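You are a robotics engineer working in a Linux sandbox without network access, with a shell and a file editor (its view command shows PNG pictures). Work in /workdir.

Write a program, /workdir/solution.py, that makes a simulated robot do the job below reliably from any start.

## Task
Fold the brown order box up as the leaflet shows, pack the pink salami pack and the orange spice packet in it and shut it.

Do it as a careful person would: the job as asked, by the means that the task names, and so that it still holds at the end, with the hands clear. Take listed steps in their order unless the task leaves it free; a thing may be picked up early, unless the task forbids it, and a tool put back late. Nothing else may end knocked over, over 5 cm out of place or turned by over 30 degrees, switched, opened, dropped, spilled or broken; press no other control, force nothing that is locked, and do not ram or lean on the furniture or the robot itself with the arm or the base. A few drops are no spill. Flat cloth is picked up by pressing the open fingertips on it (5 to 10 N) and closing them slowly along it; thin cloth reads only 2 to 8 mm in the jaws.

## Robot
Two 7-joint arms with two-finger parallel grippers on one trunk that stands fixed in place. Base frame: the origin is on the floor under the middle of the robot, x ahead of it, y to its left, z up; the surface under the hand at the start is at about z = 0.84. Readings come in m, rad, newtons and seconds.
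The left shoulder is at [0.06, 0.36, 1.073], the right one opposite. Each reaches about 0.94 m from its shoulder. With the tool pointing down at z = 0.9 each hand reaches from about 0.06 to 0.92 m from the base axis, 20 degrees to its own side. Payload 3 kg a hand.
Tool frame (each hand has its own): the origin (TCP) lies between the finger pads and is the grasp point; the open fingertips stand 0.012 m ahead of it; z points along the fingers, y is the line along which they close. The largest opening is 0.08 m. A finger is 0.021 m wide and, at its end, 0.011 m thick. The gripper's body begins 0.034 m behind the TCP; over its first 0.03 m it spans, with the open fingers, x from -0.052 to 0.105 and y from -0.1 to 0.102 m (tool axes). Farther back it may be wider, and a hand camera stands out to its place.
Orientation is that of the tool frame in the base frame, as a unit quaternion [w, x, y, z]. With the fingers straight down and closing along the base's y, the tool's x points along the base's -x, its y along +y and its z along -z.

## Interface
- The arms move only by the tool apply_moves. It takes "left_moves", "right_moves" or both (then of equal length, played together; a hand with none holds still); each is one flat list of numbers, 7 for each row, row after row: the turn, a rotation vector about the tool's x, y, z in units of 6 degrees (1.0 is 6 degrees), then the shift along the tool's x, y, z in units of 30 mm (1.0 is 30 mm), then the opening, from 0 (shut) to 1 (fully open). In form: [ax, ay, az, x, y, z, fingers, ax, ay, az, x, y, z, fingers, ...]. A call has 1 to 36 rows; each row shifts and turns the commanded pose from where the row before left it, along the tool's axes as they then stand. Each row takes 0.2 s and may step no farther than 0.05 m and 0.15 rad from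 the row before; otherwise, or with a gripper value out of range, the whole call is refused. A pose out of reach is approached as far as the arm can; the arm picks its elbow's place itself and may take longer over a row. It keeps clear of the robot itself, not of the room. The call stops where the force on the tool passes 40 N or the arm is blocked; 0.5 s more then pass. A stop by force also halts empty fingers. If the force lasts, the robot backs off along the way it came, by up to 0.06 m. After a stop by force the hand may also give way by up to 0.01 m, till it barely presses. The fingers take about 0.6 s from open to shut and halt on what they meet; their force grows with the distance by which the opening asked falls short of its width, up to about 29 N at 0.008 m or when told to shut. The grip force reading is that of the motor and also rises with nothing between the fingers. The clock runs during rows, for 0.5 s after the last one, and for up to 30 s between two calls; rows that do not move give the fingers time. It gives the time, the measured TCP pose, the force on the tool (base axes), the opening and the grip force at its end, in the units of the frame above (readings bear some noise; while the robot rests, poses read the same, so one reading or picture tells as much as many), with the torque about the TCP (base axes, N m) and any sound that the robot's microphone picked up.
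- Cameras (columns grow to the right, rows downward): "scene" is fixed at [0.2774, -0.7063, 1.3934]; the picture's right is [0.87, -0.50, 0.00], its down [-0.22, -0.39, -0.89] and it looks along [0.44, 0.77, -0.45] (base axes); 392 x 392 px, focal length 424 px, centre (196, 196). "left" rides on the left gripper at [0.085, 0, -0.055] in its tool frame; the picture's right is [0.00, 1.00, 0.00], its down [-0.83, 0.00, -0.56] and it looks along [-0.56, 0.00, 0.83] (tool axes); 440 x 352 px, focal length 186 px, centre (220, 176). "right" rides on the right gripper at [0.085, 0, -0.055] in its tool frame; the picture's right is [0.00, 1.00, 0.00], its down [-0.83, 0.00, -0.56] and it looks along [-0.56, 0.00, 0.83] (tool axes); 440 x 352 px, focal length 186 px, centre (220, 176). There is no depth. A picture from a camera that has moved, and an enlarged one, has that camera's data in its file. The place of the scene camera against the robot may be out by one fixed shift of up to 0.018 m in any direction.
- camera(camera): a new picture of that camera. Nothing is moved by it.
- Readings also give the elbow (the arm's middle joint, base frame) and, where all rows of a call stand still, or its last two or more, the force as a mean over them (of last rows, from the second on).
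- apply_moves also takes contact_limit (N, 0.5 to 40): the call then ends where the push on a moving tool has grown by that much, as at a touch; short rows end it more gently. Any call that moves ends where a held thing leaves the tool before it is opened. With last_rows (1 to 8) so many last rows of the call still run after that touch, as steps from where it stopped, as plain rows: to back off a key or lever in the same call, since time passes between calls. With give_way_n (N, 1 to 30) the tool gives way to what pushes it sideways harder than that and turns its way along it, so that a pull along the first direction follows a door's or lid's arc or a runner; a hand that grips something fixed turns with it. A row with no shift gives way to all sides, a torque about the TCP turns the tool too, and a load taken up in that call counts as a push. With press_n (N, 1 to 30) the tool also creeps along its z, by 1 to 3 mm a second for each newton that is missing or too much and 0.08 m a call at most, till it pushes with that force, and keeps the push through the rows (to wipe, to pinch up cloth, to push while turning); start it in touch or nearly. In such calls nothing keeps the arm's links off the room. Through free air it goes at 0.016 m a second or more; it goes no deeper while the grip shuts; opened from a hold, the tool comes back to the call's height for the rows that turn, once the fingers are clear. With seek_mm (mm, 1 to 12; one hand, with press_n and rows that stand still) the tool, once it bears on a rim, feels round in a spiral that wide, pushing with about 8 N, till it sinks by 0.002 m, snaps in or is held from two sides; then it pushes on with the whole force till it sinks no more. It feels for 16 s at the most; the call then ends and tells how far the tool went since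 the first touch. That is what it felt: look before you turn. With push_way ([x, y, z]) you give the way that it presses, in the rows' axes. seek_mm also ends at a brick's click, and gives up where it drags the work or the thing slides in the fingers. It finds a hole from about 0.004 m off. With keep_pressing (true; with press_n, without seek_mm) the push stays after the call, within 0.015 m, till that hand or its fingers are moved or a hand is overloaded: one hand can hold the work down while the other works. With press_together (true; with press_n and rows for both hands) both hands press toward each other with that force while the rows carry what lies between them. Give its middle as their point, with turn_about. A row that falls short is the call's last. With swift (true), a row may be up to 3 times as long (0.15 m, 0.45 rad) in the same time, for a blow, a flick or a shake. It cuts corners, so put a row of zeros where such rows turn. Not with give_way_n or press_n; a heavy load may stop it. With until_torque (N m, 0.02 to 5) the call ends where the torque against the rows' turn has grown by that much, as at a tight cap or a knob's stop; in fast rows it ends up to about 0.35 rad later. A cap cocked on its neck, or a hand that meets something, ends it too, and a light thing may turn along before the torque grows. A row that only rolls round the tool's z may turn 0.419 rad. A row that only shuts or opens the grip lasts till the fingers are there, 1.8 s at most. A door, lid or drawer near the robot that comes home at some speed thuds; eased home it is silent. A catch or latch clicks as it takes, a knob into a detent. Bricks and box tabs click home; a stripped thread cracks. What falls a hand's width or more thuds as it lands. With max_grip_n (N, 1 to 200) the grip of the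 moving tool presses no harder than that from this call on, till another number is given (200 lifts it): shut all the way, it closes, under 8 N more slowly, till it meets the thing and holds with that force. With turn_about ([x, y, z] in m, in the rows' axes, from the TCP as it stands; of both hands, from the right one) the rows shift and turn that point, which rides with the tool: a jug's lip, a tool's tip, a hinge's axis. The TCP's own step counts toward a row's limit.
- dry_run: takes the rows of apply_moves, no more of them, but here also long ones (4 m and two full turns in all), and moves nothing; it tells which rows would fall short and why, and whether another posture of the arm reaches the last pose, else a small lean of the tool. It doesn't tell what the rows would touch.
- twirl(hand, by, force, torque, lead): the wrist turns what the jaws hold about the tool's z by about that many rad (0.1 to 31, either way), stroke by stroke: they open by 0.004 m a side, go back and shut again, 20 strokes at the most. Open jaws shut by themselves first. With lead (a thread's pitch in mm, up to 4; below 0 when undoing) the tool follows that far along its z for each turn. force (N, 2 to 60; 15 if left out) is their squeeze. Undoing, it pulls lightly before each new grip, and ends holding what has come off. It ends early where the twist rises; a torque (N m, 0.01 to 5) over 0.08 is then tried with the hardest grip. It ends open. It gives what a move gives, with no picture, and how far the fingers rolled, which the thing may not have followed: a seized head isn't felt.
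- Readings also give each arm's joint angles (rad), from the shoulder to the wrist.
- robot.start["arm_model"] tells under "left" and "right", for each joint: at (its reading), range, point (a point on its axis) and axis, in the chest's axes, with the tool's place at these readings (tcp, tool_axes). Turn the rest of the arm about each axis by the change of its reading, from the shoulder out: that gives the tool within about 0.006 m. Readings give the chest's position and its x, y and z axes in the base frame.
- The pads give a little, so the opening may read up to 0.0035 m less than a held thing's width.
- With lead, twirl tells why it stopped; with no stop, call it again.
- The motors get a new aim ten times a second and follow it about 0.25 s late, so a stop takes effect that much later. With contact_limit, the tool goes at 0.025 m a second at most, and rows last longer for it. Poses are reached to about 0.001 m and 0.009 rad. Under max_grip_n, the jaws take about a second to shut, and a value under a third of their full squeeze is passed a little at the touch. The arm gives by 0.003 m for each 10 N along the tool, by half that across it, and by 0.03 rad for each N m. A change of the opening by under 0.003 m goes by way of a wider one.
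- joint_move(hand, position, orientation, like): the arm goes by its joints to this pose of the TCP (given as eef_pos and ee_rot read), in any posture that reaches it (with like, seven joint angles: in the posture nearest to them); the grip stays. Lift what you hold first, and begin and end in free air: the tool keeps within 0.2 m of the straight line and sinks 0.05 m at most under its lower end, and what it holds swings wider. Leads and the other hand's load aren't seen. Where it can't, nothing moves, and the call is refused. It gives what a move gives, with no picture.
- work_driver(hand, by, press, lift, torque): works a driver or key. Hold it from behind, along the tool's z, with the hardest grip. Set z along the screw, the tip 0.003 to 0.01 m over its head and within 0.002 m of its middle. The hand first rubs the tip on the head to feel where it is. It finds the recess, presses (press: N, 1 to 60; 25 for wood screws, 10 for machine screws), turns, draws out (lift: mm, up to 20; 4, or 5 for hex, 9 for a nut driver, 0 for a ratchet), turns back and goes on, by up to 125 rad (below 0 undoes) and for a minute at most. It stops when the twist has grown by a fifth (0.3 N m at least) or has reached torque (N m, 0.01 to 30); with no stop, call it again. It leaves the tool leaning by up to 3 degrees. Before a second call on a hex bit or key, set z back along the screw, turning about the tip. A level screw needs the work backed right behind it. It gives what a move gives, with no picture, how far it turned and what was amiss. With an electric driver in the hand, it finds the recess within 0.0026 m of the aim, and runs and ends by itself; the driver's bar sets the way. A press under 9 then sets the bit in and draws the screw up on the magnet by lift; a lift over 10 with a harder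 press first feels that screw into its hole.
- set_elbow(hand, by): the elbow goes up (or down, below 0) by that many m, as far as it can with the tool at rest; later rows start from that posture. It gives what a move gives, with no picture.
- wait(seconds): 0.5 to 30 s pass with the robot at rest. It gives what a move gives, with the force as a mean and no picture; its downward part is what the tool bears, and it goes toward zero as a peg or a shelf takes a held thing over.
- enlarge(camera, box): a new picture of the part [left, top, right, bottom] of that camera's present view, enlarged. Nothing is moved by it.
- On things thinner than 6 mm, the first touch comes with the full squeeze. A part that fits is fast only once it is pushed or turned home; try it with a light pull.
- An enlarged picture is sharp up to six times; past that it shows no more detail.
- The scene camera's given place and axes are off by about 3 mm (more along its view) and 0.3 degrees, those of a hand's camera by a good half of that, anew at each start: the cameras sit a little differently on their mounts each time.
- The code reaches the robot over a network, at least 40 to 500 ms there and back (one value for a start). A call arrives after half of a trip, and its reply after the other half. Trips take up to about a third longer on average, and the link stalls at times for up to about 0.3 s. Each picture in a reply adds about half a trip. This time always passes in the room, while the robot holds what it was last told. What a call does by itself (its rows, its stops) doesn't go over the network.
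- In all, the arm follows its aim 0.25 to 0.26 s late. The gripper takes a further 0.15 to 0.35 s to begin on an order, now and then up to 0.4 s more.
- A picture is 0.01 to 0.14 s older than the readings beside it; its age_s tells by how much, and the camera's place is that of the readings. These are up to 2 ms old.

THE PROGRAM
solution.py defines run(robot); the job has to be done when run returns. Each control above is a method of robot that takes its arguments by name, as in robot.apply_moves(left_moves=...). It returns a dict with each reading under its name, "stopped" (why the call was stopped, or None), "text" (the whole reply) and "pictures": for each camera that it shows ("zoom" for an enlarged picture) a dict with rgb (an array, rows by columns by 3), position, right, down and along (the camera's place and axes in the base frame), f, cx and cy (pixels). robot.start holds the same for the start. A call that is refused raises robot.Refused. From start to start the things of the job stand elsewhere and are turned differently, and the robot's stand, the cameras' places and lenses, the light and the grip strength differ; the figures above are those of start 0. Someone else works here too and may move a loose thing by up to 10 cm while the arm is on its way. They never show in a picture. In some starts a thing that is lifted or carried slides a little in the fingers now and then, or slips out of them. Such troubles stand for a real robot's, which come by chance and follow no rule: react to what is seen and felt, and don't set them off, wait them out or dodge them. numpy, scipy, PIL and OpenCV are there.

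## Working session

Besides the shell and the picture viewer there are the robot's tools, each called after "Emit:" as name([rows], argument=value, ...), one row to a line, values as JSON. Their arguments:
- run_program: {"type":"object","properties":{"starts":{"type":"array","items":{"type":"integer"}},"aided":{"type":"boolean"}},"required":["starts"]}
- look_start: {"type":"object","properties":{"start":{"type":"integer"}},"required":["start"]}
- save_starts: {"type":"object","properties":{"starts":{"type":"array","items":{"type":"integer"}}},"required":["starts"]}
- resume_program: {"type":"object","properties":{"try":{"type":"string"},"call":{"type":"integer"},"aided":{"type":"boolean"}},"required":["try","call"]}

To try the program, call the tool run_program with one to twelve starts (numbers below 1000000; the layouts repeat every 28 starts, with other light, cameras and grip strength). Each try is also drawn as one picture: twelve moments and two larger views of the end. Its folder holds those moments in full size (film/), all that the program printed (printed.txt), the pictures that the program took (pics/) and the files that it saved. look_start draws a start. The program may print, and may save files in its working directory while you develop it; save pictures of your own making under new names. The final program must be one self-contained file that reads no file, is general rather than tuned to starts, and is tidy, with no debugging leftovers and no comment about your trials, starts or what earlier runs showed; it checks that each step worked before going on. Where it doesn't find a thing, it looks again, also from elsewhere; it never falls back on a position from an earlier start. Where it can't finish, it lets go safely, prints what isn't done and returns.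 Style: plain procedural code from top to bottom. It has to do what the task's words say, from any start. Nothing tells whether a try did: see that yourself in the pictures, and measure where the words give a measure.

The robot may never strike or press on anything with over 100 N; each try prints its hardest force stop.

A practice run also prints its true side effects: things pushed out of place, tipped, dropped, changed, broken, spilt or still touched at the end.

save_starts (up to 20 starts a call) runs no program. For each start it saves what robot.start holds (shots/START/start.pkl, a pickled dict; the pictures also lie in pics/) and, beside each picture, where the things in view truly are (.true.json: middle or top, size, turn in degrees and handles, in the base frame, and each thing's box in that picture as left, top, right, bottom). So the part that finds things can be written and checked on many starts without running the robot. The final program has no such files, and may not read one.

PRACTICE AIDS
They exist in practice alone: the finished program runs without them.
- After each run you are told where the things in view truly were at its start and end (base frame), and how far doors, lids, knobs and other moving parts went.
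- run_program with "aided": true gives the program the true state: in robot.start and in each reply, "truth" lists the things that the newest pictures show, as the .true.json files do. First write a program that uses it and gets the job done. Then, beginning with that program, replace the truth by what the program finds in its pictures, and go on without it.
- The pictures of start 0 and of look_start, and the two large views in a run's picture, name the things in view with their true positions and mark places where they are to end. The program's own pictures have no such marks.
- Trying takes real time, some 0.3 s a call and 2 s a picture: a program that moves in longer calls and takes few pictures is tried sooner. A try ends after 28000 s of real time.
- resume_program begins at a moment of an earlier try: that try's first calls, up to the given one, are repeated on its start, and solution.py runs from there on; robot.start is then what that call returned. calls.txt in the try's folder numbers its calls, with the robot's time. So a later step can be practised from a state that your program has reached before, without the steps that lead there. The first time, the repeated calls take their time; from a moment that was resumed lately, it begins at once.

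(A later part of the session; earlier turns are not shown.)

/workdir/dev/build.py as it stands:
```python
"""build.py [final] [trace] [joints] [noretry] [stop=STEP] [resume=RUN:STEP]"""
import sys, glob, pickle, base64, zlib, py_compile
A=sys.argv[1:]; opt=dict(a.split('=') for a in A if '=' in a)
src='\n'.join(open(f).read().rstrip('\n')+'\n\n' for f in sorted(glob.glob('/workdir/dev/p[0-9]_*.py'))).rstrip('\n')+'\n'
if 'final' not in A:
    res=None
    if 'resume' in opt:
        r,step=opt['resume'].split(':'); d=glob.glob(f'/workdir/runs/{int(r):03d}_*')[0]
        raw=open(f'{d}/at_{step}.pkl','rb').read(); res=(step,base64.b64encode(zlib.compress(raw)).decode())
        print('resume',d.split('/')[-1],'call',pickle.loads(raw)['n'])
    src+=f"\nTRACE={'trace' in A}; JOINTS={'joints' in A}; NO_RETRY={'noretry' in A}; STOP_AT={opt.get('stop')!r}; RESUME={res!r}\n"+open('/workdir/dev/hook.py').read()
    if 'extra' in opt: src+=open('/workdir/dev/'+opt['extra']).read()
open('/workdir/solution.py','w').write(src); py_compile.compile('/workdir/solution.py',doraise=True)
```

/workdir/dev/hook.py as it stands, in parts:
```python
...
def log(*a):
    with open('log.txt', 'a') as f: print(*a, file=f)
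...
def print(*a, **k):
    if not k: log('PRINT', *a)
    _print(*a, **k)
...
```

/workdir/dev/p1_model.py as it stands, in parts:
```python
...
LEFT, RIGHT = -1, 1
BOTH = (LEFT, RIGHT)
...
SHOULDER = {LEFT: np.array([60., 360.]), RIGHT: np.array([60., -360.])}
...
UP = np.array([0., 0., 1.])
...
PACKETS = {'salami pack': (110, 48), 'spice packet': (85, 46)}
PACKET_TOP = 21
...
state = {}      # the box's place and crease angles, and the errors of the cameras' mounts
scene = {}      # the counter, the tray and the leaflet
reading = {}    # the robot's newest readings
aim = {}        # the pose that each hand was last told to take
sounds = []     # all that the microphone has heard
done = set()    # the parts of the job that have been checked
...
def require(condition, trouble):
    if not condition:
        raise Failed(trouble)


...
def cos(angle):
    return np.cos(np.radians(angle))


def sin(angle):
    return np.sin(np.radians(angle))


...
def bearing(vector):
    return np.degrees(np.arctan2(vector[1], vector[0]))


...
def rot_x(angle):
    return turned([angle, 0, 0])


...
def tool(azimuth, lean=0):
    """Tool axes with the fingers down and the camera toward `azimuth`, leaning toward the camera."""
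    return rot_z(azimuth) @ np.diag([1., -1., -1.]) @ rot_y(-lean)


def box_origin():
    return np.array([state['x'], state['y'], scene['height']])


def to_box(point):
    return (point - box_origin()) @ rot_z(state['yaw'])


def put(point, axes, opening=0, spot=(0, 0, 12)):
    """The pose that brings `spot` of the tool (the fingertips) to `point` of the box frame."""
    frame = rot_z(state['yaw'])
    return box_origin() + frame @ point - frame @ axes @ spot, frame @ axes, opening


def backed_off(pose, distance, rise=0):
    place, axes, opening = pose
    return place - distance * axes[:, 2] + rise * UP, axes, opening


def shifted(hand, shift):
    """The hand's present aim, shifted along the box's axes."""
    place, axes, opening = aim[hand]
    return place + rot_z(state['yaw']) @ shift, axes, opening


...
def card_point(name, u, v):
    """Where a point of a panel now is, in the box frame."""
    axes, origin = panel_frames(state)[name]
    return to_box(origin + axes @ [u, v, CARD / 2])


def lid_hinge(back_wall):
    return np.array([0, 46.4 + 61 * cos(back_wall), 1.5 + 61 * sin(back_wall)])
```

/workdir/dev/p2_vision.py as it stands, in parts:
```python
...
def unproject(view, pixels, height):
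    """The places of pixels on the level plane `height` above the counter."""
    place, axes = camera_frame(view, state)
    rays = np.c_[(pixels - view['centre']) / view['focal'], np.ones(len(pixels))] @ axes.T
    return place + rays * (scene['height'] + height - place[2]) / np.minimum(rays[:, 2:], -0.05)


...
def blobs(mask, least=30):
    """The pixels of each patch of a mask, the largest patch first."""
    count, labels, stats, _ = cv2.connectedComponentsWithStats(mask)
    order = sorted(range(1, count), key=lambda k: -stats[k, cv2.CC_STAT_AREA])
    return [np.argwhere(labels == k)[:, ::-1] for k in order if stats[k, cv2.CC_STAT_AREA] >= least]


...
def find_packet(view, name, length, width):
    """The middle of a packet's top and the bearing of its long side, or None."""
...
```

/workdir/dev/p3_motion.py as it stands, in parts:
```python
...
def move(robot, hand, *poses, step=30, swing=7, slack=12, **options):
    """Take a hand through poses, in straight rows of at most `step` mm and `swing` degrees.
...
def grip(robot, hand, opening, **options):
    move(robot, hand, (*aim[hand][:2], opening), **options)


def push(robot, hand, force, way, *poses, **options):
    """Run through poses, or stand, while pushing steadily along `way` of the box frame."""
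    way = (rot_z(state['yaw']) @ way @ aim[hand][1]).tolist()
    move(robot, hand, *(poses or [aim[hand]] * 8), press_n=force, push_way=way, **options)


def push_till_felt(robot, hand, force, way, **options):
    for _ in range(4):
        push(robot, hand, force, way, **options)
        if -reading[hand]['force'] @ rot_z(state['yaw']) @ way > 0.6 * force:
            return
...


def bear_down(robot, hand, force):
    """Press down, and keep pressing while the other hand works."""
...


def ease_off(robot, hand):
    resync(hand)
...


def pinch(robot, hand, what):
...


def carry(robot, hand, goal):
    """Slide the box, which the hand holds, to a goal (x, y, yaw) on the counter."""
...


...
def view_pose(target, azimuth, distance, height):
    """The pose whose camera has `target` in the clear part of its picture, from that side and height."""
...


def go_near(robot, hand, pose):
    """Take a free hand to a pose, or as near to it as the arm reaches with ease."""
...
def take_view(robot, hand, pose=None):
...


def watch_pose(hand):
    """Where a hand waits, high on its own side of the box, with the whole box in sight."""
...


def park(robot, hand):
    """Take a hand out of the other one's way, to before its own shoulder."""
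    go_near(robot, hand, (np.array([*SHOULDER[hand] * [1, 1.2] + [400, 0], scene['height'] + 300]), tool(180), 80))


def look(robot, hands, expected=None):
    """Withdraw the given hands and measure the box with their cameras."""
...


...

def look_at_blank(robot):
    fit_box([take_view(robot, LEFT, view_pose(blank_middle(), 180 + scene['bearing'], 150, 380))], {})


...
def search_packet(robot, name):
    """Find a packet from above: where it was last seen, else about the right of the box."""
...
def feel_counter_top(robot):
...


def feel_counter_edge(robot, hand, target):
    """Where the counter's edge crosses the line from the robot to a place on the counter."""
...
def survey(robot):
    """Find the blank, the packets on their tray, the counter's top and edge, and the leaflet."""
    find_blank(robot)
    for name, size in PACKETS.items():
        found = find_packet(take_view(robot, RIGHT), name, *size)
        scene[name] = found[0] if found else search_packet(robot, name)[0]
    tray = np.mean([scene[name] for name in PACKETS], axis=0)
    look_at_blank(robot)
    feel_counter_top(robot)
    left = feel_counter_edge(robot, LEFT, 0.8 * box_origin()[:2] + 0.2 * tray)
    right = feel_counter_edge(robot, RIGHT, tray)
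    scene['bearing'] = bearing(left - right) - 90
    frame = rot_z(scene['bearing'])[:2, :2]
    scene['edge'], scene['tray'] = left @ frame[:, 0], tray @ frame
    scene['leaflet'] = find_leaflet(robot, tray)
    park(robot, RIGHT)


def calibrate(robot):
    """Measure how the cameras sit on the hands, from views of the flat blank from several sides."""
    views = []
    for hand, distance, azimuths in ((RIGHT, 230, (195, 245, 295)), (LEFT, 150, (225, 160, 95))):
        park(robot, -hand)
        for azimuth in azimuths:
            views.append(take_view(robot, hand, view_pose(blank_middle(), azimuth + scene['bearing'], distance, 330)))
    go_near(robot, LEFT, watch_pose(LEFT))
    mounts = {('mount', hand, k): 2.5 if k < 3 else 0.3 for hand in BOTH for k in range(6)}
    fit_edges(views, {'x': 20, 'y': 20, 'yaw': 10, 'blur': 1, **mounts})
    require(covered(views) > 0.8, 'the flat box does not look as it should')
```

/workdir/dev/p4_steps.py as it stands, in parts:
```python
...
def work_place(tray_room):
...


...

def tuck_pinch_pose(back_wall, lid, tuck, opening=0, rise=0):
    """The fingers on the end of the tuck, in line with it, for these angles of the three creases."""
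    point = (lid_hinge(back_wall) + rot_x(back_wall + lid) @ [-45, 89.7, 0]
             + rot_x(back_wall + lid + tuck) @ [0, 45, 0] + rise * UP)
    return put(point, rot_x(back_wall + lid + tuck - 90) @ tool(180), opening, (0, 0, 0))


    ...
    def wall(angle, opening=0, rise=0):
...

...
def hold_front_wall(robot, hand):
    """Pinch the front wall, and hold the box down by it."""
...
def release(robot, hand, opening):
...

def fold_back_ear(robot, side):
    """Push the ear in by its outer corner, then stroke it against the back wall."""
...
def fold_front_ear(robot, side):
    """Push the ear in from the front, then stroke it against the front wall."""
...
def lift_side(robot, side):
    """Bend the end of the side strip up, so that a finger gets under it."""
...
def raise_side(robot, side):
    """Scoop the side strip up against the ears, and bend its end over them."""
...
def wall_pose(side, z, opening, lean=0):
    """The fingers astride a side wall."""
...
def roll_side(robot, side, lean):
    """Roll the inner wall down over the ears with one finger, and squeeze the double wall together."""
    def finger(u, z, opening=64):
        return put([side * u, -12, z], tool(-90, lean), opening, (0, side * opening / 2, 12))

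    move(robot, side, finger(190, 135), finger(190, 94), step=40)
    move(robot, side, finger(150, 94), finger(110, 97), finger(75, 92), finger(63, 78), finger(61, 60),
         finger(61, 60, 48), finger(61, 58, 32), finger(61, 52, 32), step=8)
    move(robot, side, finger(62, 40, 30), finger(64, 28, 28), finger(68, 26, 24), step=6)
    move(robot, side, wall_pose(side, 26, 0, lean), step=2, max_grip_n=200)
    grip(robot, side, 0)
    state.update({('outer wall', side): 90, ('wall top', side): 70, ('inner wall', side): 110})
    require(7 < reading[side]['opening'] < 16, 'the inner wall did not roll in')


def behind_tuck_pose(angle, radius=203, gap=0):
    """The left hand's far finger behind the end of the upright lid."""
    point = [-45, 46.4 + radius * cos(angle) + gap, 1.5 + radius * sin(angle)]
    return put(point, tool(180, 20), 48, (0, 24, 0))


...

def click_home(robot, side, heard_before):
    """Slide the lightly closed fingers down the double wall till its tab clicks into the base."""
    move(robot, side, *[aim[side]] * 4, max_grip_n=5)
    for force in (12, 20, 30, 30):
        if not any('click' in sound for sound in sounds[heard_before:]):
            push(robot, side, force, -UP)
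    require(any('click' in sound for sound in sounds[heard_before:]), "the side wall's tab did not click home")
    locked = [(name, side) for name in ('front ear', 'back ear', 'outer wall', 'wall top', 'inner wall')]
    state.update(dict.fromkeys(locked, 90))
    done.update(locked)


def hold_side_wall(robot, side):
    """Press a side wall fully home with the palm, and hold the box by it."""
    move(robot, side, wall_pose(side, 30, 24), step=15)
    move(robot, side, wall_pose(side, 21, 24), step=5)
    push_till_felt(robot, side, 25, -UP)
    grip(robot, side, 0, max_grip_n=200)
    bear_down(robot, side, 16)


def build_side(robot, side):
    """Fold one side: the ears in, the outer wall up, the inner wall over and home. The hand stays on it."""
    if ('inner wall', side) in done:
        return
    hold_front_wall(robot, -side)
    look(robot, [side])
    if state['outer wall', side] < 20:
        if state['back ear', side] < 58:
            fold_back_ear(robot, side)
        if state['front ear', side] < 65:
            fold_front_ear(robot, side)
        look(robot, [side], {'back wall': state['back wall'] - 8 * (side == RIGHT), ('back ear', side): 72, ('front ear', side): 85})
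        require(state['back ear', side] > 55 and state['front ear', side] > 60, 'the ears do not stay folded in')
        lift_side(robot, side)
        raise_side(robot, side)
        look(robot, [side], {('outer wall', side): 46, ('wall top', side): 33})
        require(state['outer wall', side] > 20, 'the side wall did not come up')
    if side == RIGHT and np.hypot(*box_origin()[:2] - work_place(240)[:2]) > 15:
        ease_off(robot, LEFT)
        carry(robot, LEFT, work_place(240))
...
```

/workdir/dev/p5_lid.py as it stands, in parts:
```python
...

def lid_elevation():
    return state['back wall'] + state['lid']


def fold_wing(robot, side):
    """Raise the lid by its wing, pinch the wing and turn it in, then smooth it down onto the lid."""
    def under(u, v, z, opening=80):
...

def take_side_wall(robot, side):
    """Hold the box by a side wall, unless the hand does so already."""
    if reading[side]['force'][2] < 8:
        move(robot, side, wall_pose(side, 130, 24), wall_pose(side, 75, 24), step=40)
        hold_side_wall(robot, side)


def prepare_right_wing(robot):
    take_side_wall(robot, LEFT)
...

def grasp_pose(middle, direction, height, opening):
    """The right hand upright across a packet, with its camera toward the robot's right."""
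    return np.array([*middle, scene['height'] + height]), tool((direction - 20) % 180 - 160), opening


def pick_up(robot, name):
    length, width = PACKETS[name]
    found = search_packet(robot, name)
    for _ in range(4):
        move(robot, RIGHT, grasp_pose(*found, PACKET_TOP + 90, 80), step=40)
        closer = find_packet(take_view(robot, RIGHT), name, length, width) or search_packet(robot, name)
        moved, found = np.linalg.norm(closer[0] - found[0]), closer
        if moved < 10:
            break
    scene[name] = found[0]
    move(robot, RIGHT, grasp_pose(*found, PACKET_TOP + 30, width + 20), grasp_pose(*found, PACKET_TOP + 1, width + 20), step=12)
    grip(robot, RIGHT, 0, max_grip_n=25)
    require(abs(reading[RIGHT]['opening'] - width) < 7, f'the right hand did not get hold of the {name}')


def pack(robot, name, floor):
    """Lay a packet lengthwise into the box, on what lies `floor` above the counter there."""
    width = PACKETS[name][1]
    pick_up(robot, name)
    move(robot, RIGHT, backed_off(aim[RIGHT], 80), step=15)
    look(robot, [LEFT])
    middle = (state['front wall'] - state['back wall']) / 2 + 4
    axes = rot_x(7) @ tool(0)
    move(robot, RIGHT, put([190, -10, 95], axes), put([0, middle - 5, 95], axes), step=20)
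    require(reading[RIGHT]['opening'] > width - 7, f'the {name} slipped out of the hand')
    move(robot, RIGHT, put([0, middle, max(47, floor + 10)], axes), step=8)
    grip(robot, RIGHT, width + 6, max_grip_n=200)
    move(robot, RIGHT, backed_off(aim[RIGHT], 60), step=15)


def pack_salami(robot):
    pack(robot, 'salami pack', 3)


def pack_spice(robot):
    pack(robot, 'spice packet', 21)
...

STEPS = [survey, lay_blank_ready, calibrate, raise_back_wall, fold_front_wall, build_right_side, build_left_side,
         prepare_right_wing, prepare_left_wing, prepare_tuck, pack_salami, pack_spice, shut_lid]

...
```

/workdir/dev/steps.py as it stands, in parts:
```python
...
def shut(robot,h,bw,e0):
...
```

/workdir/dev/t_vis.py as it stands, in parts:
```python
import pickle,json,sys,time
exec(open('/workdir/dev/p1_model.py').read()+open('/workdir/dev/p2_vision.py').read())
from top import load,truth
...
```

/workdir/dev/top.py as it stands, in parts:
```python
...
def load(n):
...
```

```bash
cd /workdir; cat dev/lay.py; cat dev/chk.py; cat dev/t_pack.py; python3 - <<'E'
import json,glob
f=sorted(glob.glob('/workdir/shots/7/pics/*.true.json'))
for g in f:
    t=json.load(open(g)); t=t['things'] if isinstance(t,dict) else t
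    for x in t:
        if 'leaflet' in x['name'] or 'tray' in x['name'] or 'pack' in x['name']: print(g[-20:],x)
E
```

```text
import json,glob,numpy as np
for i in range(28):
    T={}
    for f in glob.glob(f'../shots/{i}/pics/*.true.json'):
        for t in json.load(open(f))['things']: T[t['name']]=t
    g=lambda n:(np.array(T[n]['centre'][:2])*1000).round().astype(int).tolist()+[T[n].get('yaw')] if n in T else None
    print(i,'box',g('brown order box'),'tray',g('small steel tray'),'leaf',g('order box leaflet'),'sal',g('pink salami pack'),'sp',g('orange spice packet'), [n for n in T if not n.startswith(('brown','pink','orange','small steel','order box'))])
from arm import *
exec(open('/workdir/dev/lib0.py').read())
import cv2
def poly(pts,step=4):
    pts=np.array(pts,float);lo,hi=pts.min(0),pts.max(0)
    g=np.stack(np.meshgrid(np.arange(lo[0],hi[0],step),np.arange(lo[1],hi[1],step)),-1).reshape(-1,2)
    g=[p for p in g if cv2.pointPolygonTest(pts.astype('f4'),tuple(p),False)>0]
    for a,b in zip(pts,np.roll(pts,-1,0)): g+=list(np.linspace(a,b,int(np.linalg.norm(b-a)/2)+2))
    g=np.array(g);return np.c_[g,np.full(len(g),1.5)]
rect=lambda u0,u1,v0,v1:[(u0,v0),(u1,v0),(u1,v1),(u0,v1)]
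EAR=[(85,49.5),(124,49.5),(127.5,53),(127.5,88.5),(102,103.5),(85,104.5)]
WING=[(77,109),(90,112),(100,117),(110,125),(120,136),(128,147),(128,172),(77,190)]
PAN={'base':(None,None,None,poly(rect(-88,88,-46,46))),
 'FW':('base',(0,-46.4),(-1,0),poly(rect(-85,85,-107.5,-46.4))),'BW':('base',(0,46.4),(1,0),poly(rect(-85,85,46.4,107.3))),
 'LID':('BW',(0,107.3),(1,0),poly(rect(-77,77,107.3,197))),'TF':('LID',(0,197),(1,0),poly([(-72,197),(72,197),(72,232),(66,245),(52,251),(-52,251),(-66,245),(-72,232)]))}
for n,s_ in (('L',-1),('R',1)):
    m=lambda P,t=1:poly([(s_*u,t*v) for u,v in P])
    PAN[n+'FE']=('FW',(s_*84.9,0),(0,-s_),m(EAR,-1));PAN[n+'BE']=('BW',(s_*84.9,0),(0,-s_),m(EAR));PAN[n+'LW']=('LID',(s_*77,0),(0,-s_),m(WING))
    PAN[n+'OW']=('base',(s_*88.3,0),(0,-s_),m(rect(88.3,149.3,-48,48)));PAN[n+'WT']=(n+'OW',(s_*149.3,0),(0,-s_),m(rect(149.3,156.1,-44,44)));PAN[n+'IW']=(n+'WT',(s_*156.1,0),(0,-s_),m(rect(156.1,216,-43,43)))
def card(A):
    T={};out={}
    for n,(par,pv,ax,P) in PAN.items():
        if par is None: R,t=np.eye(3),np.zeros(3)
        else:
            r=Rot.from_rotvec(np.r_[ax,0]*np.radians(A.get(n,0))).as_matrix();p=np.r_[pv,1.5];R0,t0=T[par];R,t=R0@r,t0+R0@(p-r@p)
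        T[n]=(R,t);out[n]=P@R.T+t
    return out
def parts(g):
    w=g*40;o={'body':(-22,22,-102,102,46,120),'bulge':(-31,31,-35,35,70,120),'block':(-52,-30,-25,25,52,95),'cam':(72,110,-15,15,60,97),'stalk':(30,80,-5,5,78,110),'wrist':(-44,44,-44,44,120,280)}
    for s_,n in ((1,'+'),(-1,'-')):
        f=lambda a,b:tuple(sorted((s_*(w+a),s_*(w+b))))
        o['pad'+n]=(-9,9,*f(0,14),0,19);o['mid'+n]=(-10,10,*f(8,21),19,31);o['up'+n]=(-10,10,*f(13,26),31,46)
    return o
def local(P,ps):
    q=(P-L(ps[0]))@(B['R'].T@ps[1]);return np.c_[q[:,:2],12-q[:,2]]
def bdist(q,b):
    b=np.array(b).reshape(3,2);d=np.maximum(b[:,0]-q,q-b[:,1]);return (np.linalg.norm(np.maximum(d,0),axis=1)+np.minimum(d.max(1),0)).min()
def surf(ps):
    o={}
    for n,b in parts(ps[2]).items():
        g=np.stack(np.meshgrid(*[np.linspace(b[2*i],b[2*i+1],int((b[2*i+1]-b[2*i])/9)+2) for i in range(3)]),-1).reshape(-1,3)
        o[n]=np.c_[g[:,:2],12-g[:,2]]@(B['R'].T@ps[1]).T+L(ps[0])
    return o
def near(ps,pts,lim=10,skip=()):
    out=[]
    for n,P in pts.items():
        q=local(P,ps)
        d=sorted((bdist(q,b),k) for k,b in parts(ps[2]).items())
        out+=[(round(x),k,n) for x,k in d[:2] if x<lim and n not in skip]
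    return ' '.join(f'{k}/{n}={x}' for x,k,n in sorted(out)[:6])
Q={h:AM[h]['at'] for h in AM}
def check(tag,A,**H):
    s=tag+': ';pts=card(A)
    for h,ps in H.items():
        q=AM[h]['at'];p0,R0,_,_=fk(h,q)
        for b in line((p0,R0,0),ps,step=0.05,turn=0.2): q,e=ik(h,b[0],b[1],q,8)
        q,e=ik(h,ps[0],ps[1],q);Q[h]=q
        low=min((P[:,2].min(),k) for k,P in surf(ps).items() if k[:3] not in('pad','mid'))
        s+=f"{h[0].upper()}[{'OK' if e<1e-3 else 'FAR%.0f'%(e*1000)} j4={q[3]:.2f} j6={q[5]:.2f} low {low[1]} {low[0]:.0f} | {near(ps,pts)}] "
    if len(H)==2: s+='arms %.0f hands %s'%(gap(Q['left'],Q['right'])[0],near(H['left'],surf(H['right']),30)[:40])
    print(s)
def frame(x,y,a): B['c']=np.array([x,y,.84]);B['R']=Rz(a)
from chk import *
import chk
frame(.578,.176,-90)
base=dict(LOW=90,ROW=90,LWT=90,RWT=90,LIW=90,RIW=90,LFE=90,RFE=90,LBE=90,RBE=90,LLW=97,RLW=97,TF=55)
def parts2(g):
    o={k:v for k,v in parts(g).items() if k[:-1] not in('pad','mid','up')};w=g*40
    for s_,n in ((1,'+'),(-1,'-')):
        for h in range(0,46,3):
            o['f%d'%h+n]=(-10,10,*sorted((s_*w,s_*(w+np.interp(h+1.5,[0,19,32,44],[11,14,26,26])))),h,h+3)
    return o
def clear(pts,ps):
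    return min((round(bdist(q,b)-1.5,1),k,n) for n,P in pts.items() for q in [local(P,ps)] for k,b in parts2(ps[2]).items())
for bw,fw,e in ((82,88,33),(82,90,40),(90,90,38)):
    pts=card({**base,'BW':bw,'FW':fw,'LID':e-bw})
    pts={k:v for k,v in pts.items() if k in('FW','BW','LID','TF','RLW','LLW','RWT')}
    for lean,u in ((23,-30),(15,-20)):
      for tau in (5,10,15):
        best=None
        for z in range(36,66,2):
            c=max((clear(pts,pose(u,v,z,Rx(tau)@tool(0,lean),53/80)),v) for v in range(0,18,2))
            if c[0][0]>2.5: best=(z,c);break
        print(bw,fw,e,'lean',lean,'tau',tau,best)
s/000_left.true.json {'name': 'pink salami pack', 'centre': [0.677, -0.068, 0.853], 'size': [0.11, 0.048, 0.018], 'yaw': -94.0, 'tilt': 0, 'foot_top_z': [0.844, 0.862], 'box': [7, 167, 70, 190]}
s/000_left.true.json {'name': 'orange spice packet', 'centre': [0.758, -0.084, 0.852], 'size': [0.085, 0.046, 0.017], 'yaw': -103.0, 'tilt': 0, 'foot_top_z': [0.844, 0.861], 'box': [27, 193, 72, 215]}
s/000_left.true.json {'name': 'small steel tray', 'centre': [0.717, -0.073, 0.846], 'size': [0.17, 0.17, 0.012], 'yaw': -98.0, 'tilt': 0, 'foot_top_z': [0.84, 0.852], 'box': [0, 156, 92, 218]}
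s/000_left.true.json {'name': 'order box leaflet', 'centre': [0.927, -0.115, 0.973], 'size': [0.42, 0.193, 0.265], 'yaw': -90.0, 'tilt': 0, 'foot_top_z': [0.84, 1.105], 'box': [0, 221, 145, 334]}
/000_right.true.json {'name': 'pink salami pack', 'centre': [0.677, -0.068, 0.853], 'size': [0.11, 0.048, 0.018], 'yaw': -94.0, 'tilt': 0, 'foot_top_z': [0.844, 0.862], 'box': [219, 116, 284, 147]}
/000_right.true.json {'name': 'orange spice packet', 'centre': [0.758, -0.084, 0.852], 'size': [0.085, 0.046, 0.017], 'yaw': -103.0, 'tilt': 0, 'foot_top_z': [0.844, 0.861], 'box': [216, 154, 262, 183]}
/000_right.true.json {'name': 'small steel tray', 'centre': [0.717, -0.073, 0.846], 'size': [0.17, 0.17, 0.012], 'yaw': -98.0, 'tilt': 0, 'foot_top_z': [0.84, 0.852], 'box': [199, 99, 301, 189]}
/000_right.true.json {'name': 'order box leaflet', 'centre': [0.927, -0.115, 0.973], 'size': [0.42, 0.193, 0.265], 'yaw': -90.0, 'tilt': 0, 'foot_top_z': [0.84, 1.105], 'box': [103, 193, 346, 334]}
/000_scene.true.json {'name': 'pink salami pack', 'centre': [0.677, -0.068, 0.853], 'size': [0.11, 0.048, 0.018], 'yaw': -94.0, 'tilt': 0, 'foot_top_z': [0.844, 0.862], 'box': [227, 196, 261, 215]}
/000_scene.true.json {'name': 'orange spice packet', 'centre': [0.758, -0.084, 0.852], 'size': [0.085, 0.046, 0.017], 'yaw': -103.0, 'tilt': 0, 'foot_top_z': [0.844, 0.861], 'box': [205, 192, 236, 206]}
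/000_scene.true.json {'name': 'small steel tray', 'centre': [0.717, -0.073, 0.846], 'size': [0.17, 0.17, 0.012], 'yaw': -98.0, 'tilt': 0, 'foot_top_z': [0.84, 0.852], 'box': [191, 191, 272, 220]}
/000_scene.true.json {'name': 'order box leaflet', 'centre': [0.927, -0.115, 0.973], 'size': [0.42, 0.193, 0.265], 'yaw': -90.0, 'tilt': 0, 'foot_top_z': [0.84, 1.105], 'box': [109, 101, 234, 216]}
```

```bash
cd /workdir/dev; python3 t_pack.py; python3 - <<'E'
import json,glob,numpy as np
def rz(a): a=np.radians(a); return np.array([[np.cos(a),-np.sin(a)],[np.sin(a),np.cos(a)]])
for i in range(28):
    T={}
    for f in glob.glob(f'../shots/{i}/pics/*.true.json'):
        for t in json.load(open(f))['things']: T[t['name']]=t
    lf=T.get('order box leaflet'); o=f'{i} '
    if not lf: print(i,'no leaflet'); continue
    lc=np.array(lf['centre'][:2])*1000; R=rz(lf['yaw'])
    b=T['brown order box']; o+=f"box {b['centre'][0]*1000:.0f},{b['centre'][1]*1000:.0f},{b['yaw']:.0f} leaf {lc[0]:.0f},{lc[1]:.0f},{lf['yaw']:.0f} "
    for n in ('pink salami pack','orange spice packet'):
        t=T.get(n)
        if not t: continue
        c=np.array(t['centre'][:2])*1000
        pts=[c+rz(t['yaw'])@[a,bb] for a in (-22,22) for bb in (-102,102)]
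        gap=min(-96.5-((p-lc)@R)[1] for p in pts)
        o+=f"| {c[0]:.0f},{c[1]:.0f},{t['yaw']%180:.0f} gap {gap:.0f} reach {np.hypot(c[0]-60,c[1]+360):.0f} "
    print(o)
E
```

```text
82 88 33 lean 23 tau 5 (54, ((np.float64(3.2), 'cam', 'RWT'), 0))
82 88 33 lean 23 tau 10 (56, ((np.float64(3.7), 'cam', 'RWT'), 10))
82 88 33 lean 23 tau 15 (58, ((np.float64(4.2), 'cam', 'RWT'), 12))
82 88 33 lean 15 tau 5 (50, ((np.float64(3.1), 'f24+', 'FW'), 2))
82 88 33 lean 15 tau 10 (48, ((np.float64(2.7), 'f0-', 'BW'), 12))
82 88 33 lean 15 tau 15 (54, ((np.float64(3.4), 'f30+', 'FW'), 12))
82 90 40 lean 23 tau 5 (62, ((np.float64(3.3), 'body', 'LID'), 0))
82 90 40 lean 23 tau 10 (56, ((np.float64(3.2), 'f24+', 'FW'), 6))
82 90 40 lean 23 tau 15 (58, ((np.float64(3.8), 'f30+', 'FW'), 12))
82 90 40 lean 15 tau 5 (56, ((np.float64(2.9), 'body', 'LID'), 0))
82 90 40 lean 15 tau 10 (52, ((np.float64(2.9), 'f27+', 'FW'), 8))
82 90 40 lean 15 tau 15 (56, ((np.float64(4.1), 'f30+', 'FW'), 12))
90 90 38 lean 23 tau 5 None
90 90 38 lean 23 tau 10 (58, ((np.float64(3.1), 'f0-', 'BW'), 4))
90 90 38 lean 23 tau 15 (60, ((np.float64(2.6), 'f24+', 'FW'), 6))
90 90 38 lean 15 tau 5 (60, ((np.float64(2.6), 'body', 'LID'), 0))
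90 90 38 lean 15 tau 10 (56, ((np.float64(3.4), 'f3-', 'BW'), 4))
90 90 38 lean 15 tau 15 (60, ((np.float64(4.2), 'f24+', 'FW'), 6))
0 box 689,246,-65 leaf 859,-193,-87 | 683,-71,98 gap -31 reach 687 | 601,-73,89 gap 52 reach 612 
1 box 251,674,-41 leaf 737,503,-45 | 594,234,144 gap 91 reach 799 | 650,294,135 gap 11 reach 881 
2 box 622,245,-69 leaf 865,-161,-90 | 621,-166,96 gap 44 reach 594 | 703,-168,87 gap -38 reach 671 
3 box 714,318,-63 leaf 877,-115,-90 | 625,-47,4 gap 126 reach 646 | 620,-129,175 gap 130 reach 606 
4 no leaflet
5 box 699,232,-90 leaf 877,-165,-90 | 611,-259,139 gap 86 reach 560 | 672,-205,130 gap 16 reach 631 
6 box 697,297,-108 leaf 909,-103,-88 | 648,-115,82 gap 60 reach 637 | 727,-137,73 gap -17 reach 703 
7 box 670,270,-74 leaf 927,-115,-90 | 677,-68,86 gap 50 reach 683 | 758,-84,77 gap -32 reach 751 
8 box 749,277,37 leaf 877,-65,-90 | 674,-105,50 gap 14 reach 665 | 618,-45,41 gap 79 reach 641 
9 no leaflet
10 no leaflet
11 no leaflet
12 no leaflet
13 box 748,149,36 leaf 875,-199,-90 | 669,-279,97 gap 6 reach 614 | 587,-279,88 gap 89 reach 533 
14 no leaflet
15 box 689,268,-86 leaf 912,-104,-92 | 697,-204,84 gap 12 reach 656 | 617,-184,75 gap 91 reach 584 
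16 no leaflet
17 box 657,246,-79 leaf 927,-165,-90 | 648,-169,135 gap 95 reach 618 | 713,-118,127 gap 23 reach 696 
18 box 638,327,-104 leaf 877,-115,-90 | 667,-127,162 gap 61 reach 650 | 632,-201,153 gap 83 reach 594 
19 no leaflet
20 box 639,192,-93 leaf 877,-215,-90 | 704,-237,81 gap -28 reach 656 | 625,-213,72 gap 52 reach 584 
21 box 704,385,-65 leaf 860,-47,-90 | 649,-96,26 gap 50 reach 645 | 623,-18,17 gap 90 reach 659 
22 box 664,378,-57 leaf 863,-54,-93 | 636,19,11 gap 88 reach 690 | 641,-63,2 gap 94 reach 653 
23 no leaflet
24 box 679,269,-87 leaf 877,-115,-90 | 675,-131,68 gap 3 reach 656 | 604,-90,59 gap 78 reach 607 
25 box 739,231,35 leaf 877,-165,-90 | 662,-193,143 gap 40 reach 625 | 605,-251,134 gap 87 reach 556 
26 no leaflet
27 no leaflet
```

```bash
cd /workdir; python3 - <<'E'
def sub(p,a,b):
    s=open(p).read(); assert s.count(a)==1,(p,a,s.count(a)); open(p,'w').write(s.replace(a,b))
P3,P4,P5='dev/p3_motion.py','dev/p4_steps.py','dev/p5_lid.py'
sub(P3,"(np.array([*SHOULDER[hand] * [1, 1.2] + [400, 0], scene['height'] + 300]), tool(180), 80))","(np.array([*SHOULDER[hand] * [1, 1.45] + [370, 0], scene['height'] + 300]), tool(180), 80))")
sub(P3,'''    right = feel_counter_edge(robot, RIGHT, tray)
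''','''    park(robot, LEFT)
    right = feel_counter_edge(robot, RIGHT, tray)
''')
sub(P3,'''    look_at_blank(robot)
    feel_counter_top(robot)
''','''    park(robot, RIGHT)
    look_at_blank(robot)
    feel_counter_top(robot)
''')
sub(P3,"(RIGHT, 230, (195, 245, 295))","(RIGHT, 230, (215, 255, 295))")
s=open(P4).read()
a=s.index("def behind_tuck_pose"); 
s=s[:a]+'''def click_home(robot, side, heard_before):
    """Slide the lightly closed fingers down the double wall till its tab clicks into the base."""
    move(robot, side, *[aim[side]] * 4, max_grip_n=5)
    for force in (12, 20, 30, 30):
        if not any('click' in sound for sound in sounds[heard_before:]):
            push(robot, side, force, -UP)
    require(any('click' in sound for sound in sounds[heard_before:]), "the side wall's tab did not click home")
    locked = [(name, side) for name in ('front ear', 'back ear', 'outer wall', 'wall top', 'inner wall')]
    state.update(dict.fromkeys(locked, 90))
    done.update(locked)
    ease_off(robot, side)
    grip(robot, side, 24, max_grip_n=200)


def hold_side_wall(robot, side):
    """Press a side wall fully home with the palm, and hold the box by it."""
    move(robot, side, wall_pose(side, 30, 24), step=15)
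    move(robot, side, wall_pose(side, 21, 24), step=5)
    push_till_felt(robot, side, 25, -UP)
    grip(robot, side, 0, max_grip_n=200)
    bear_down(robot, side, 16)


def raise_outer_wall(robot, side):
    """Fold in a side's ears and raise its strip, while the other hand holds the front wall."""
    hold_front_wall(robot, -side)
    look(robot, [side])
    if state['outer wall', side] > 20:
        return
    if state['back ear', side] < 58:
        fold_back_ear(robot, side)
    if state['front ear', side] < 65:
        fold_front_ear(robot, side)
    look(robot, [side], {'back wall': state['back wall'] - 8 * (side == RIGHT), ('back ear', side): 72, ('front ear', side): 85})
    require(state['back ear', side] > 55 and state['front ear', side] > 60, 'the ears do not stay folded in')
    lift_side(robot, side)
    raise_side(robot, side)
    look(robot, [side], {('outer wall', side): 46, ('wall top', side): 33})
    require(state['outer wall', side] > 20, 'the side wall did not come up')


def behind_tuck_pose(angle, radius=203, gap=0):
    """The left hand's far finger behind the end of the upright lid."""
    point = [-45, 46.4 + radius * cos(angle) + gap, 1.5 + radius * sin(angle)]
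    return put(point, tool(180, 20), 48, (0, 24, 0))


def hold_back_wall_upright(robot):
    """Change the left hand's hold from the front wall to the tuck; the right one steadies the box meanwhile.

    The back ear passes under the side wall's top only while that is still open.
    """
    def strip(z):
        return put([130, -8, z], tool(-90, 10), 80, (0, 0, 0))

    if state['inner wall', RIGHT] < 70:
        move(robot, RIGHT, strip(175), strip(135), step=40)
        move(robot, RIGHT, strip(92), step=15)
        pinch(robot, RIGHT, 'side strip')
    else:
        move(robot, RIGHT, wall_pose(RIGHT, 130, 50, 10), wall_pose(RIGHT, 27, 50, 10), step=20)
        grip(robot, RIGHT, 0)
    release(robot, LEFT, 48)
    go_near(robot, LEFT, watch_pose(LEFT))
    now = bearing(card_point('tuck', 0, 251)[1:] - [46.4, 1.5])
    move(robot, LEFT, behind_tuck_pose(now + 18, 260), behind_tuck_pose(now, 240), behind_tuck_pose(now, 204, 22), step=40)
    move(robot, LEFT, *[behind_tuck_pose(angle) for angle in np.linspace(now, 92, 18)])
    move(robot, LEFT, tuck_pinch_pose(88, 8, 4, 24, lean=20), step=8)
    pinch(robot, LEFT, 'tuck')
    bear_down(robot, LEFT, 5)
    release(robot, RIGHT, 80)
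    look(robot, [RIGHT], {'back wall': 88, 'lid': 8, 'tuck': 4})
    require(state['back wall'] > 81, 'the back wall did not come upright')


def build_right_side(robot):
    if ('inner wall', RIGHT) in done:
        return
    raise_outer_wall(robot, RIGHT)
    if np.hypot(*box_origin()[:2] - work_place(240)[:2]) > 15:
        ease_off(robot, LEFT)
        carry(robot, LEFT, work_place(240))
        bear_down(robot, LEFT, 12)
        look(robot, [RIGHT])
    hold_back_wall_upright(robot)
    heard_before = len(sounds)
    roll_side(robot, RIGHT, 10)
    click_home(robot, RIGHT, heard_before)
    ease_off(robot, LEFT)
    grip(robot, LEFT, 48)
    move(robot, LEFT, shifted(LEFT, [0, 22, 0]), step=8)
    hold_side_wall(robot, RIGHT)
    state.update({'back wall': 83, 'lid': 3, 'tuck': 1})


def take_side_wall(robot, side):
    """Hold the box by a side wall, unless the hand does so already."""
    if reading[side]['force'][2] < 8:
        move(robot, side, wall_pose(side, 130, 24), wall_pose(side, 75, 24), step=40)
        hold_side_wall(robot, side)


def open_lid_wide(robot):
    """Bend the lid back out of the way, with the left hand astride the tuck."""
    def finger(angle, radius=125):
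        return put([-45, 52 + radius * cos(angle), 64 + radius * sin(angle)], tool(180, 20), 56, (0, -28, 12))

    if reading[RIGHT]['force'][2] < 8:
        take_side_wall(robot, RIGHT)
        move(robot, LEFT, finger(lid_elevation() + 12, 190), step=40)
    start = lid_elevation() + 12
    move(robot, LEFT, finger(start), step=10)
    for first, last in ((start, 40), (40, -8), (-8, 60)):
        move(robot, LEFT, *[finger(angle) for angle in np.linspace(first, last, 17)[1:]])
    move(robot, LEFT, shifted(LEFT, [-150, -60, 40]))
    release(robot, RIGHT, 30)
    look(robot, BOTH, {'lid': -45})
    require(state['lid'] < -25, 'the lid does not stay open')


def build_left_side(robot):
    if ('inner wall', LEFT) in done:
        return
    raise_outer_wall(robot, LEFT)
    heard_before = len(sounds)
    roll_side(robot, LEFT, 0)
    click_home(robot, LEFT, heard_before)
    hold_side_wall(robot, LEFT)
    release(robot, RIGHT, 32)
'''
open(P4,'w').write(s)
sub(P4,'''def tuck_pinch_pose(back_wall, lid, tuck, opening=0, rise=0):''','''def tuck_pinch_pose(back_wall, lid, tuck, opening=0, rise=0, lean=0):''')
sub(P4,"rot_x(back_wall + lid + tuck - 90) @ tool(180), opening","rot_x(back_wall + lid + tuck - 90) @ tool(180, lean), opening")
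sub(P4,'''    state.update({('outer wall', side): 90, ('wall top', side): 70, ('inner wall', side): 110})
    require(7 < reading[side]['opening'] < 16, 'the inner wall did not roll in')
''','''    require(7 < reading[side]['opening'] < 16, 'the inner wall did not roll in')
    state.update({('outer wall', side): 90, ('wall top', side): 70, ('inner wall', side): 110})
''')
sub(P5,'''def take_side_wall(robot, side):
    """Hold the box by a side wall, unless the hand does so already."""
    if reading[side]['force'][2] < 8:
        move(robot, side, wall_pose(side, 130, 24), wall_pose(side, 75, 24), step=40)
        hold_side_wall(robot, side)


''','')
sub(P5,'''def lid_elevation():
    return state['back wall'] + state['lid']


''','')
sub('dev/p1_model.py','''def lid_hinge(back_wall):''','''def lid_elevation():
    """The angle at which the lid rises from straight back: 90 when upright, 180 when shut."""
    return state['back wall'] + state['lid']


def lid_hinge(back_wall):''')
sub(P5,"build_right_side, build_left_side,\n         prepare_right_wing,","build_right_side, open_lid_wide,\n         build_left_side, prepare_right_wing,")
s=open(P5).read()
a=s.index("def grasp_pose"); b=s.index("def pack_salami")
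s=s[:a]+'''def grasp_pose(middle, direction, height, opening):
    """The right hand across a packet, leaning a little away from the leaflet."""
    azimuth = (direction - 20) % 180 - 160
    axes = tool(azimuth) @ rot_x(6 * sin(azimuth - scene['bearing']))
    return np.array([*middle, scene['height'] + height]), axes, opening


def pick_up(robot, name):
    length, width = PACKETS[name]
    found = search_packet(robot, name)
    for _ in range(4):
        move(robot, RIGHT, grasp_pose(*found, PACKET_TOP + 100, 80), step=40)
        closer = find_packet(take_view(robot, RIGHT), name, length, width) or search_packet(robot, name)
        moved, found = np.linalg.norm(closer[0] - found[0]), closer
        if moved < 10:
            break
    scene[name] = found[0]
    move(robot, RIGHT, grasp_pose(*found, PACKET_TOP + 30, width + 14), grasp_pose(*found, PACKET_TOP + 2, width + 14), step=12)
    grip(robot, RIGHT, 0, max_grip_n=25)
    require(abs(reading[RIGHT]['opening'] - width) < 7, f'the right hand did not get hold of the {name}')


def lies_in_box(robot, name, top):
    """Whether a packet is seen lying in the box, with its top that high."""
    view = take_view(robot, RIGHT, view_pose(box_origin(), state['yaw'], 30, 330))
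    patches = blobs(cv2.morphologyEx(view[name], cv2.MORPH_CLOSE, np.ones((5, 5), np.uint8)), 200)
    return any(np.all(np.abs(to_box(unproject(view, pixels, top))[:, :2]) < [88, 52]) for pixels in patches)


def pack(robot, name, floor):
    """Lay a packet lengthwise into the box, on what lies `floor` above the counter there."""
    width = PACKETS[name][1]
    if (name, 'lifted') in done and lies_in_box(robot, name, floor + 18):
        return
    pick_up(robot, name)
    done.add((name, 'lifted'))
    move(robot, RIGHT, backed_off(aim[RIGHT], 0, 85), step=15)
    look(robot, [LEFT])
    middle = (state['front wall'] - state['back wall']) / 2 + 4
    axes = rot_x(7) @ tool(0)
    move(robot, RIGHT, put([190, -15, 95], axes), put([0, middle - 8, 95], axes), step=20)
    require(reading[RIGHT]['opening'] > width - 7, f'the {name} slipped out of the hand')
    move(robot, RIGHT, put([0, middle, 46], axes), step=8)
    grip(robot, RIGHT, width + 6, max_grip_n=200)
    move(robot, RIGHT, backed_off(aim[RIGHT], 60), step=15)
    require(lies_in_box(robot, name, floor + 18), f'the {name} does not lie in the box')


'''+s[b:]
open(P5,'w').write(s)
E
python3 dev/build.py joints; python3 - <<'E'
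exec(open('/workdir/dev/p1_model.py').read())
for az in (-90,-150,0):
    a=tool(az)@rot_x(6*sin(az)); print(az,a[:,2].round(2))
E
```

```text
-90 [-0.1  -0.   -0.99]
-150 [-0.03  0.05 -1.  ]
0 [ 0.  0. -1.]
```

```bash
cd /workdir; sed -i 's/rot_x(6 \* sin(azimuth/rot_x(-6 * sin(azimuth/' dev/p5_lid.py; cat > dev/sum.sh <<'E'
# sum.sh RUN : summary of each start of a run
for d in /workdir/runs/$(printf %03d $1)_*; do echo "#### $(basename $d)"; grep -E "^==|PRINT|!!|REFUSED|Error|FIT${2}" $d/log.txt | sed -E 's/ q[-0-9.,]+ / /; s/ cov[0-9.]+ mis/ m/; s/ [0-9.]+s \|\|/ ||/' | cut -c1-${3:-200}; done
E
python3 dev/build.py trace joints noretry
```

```text
(no output)
```

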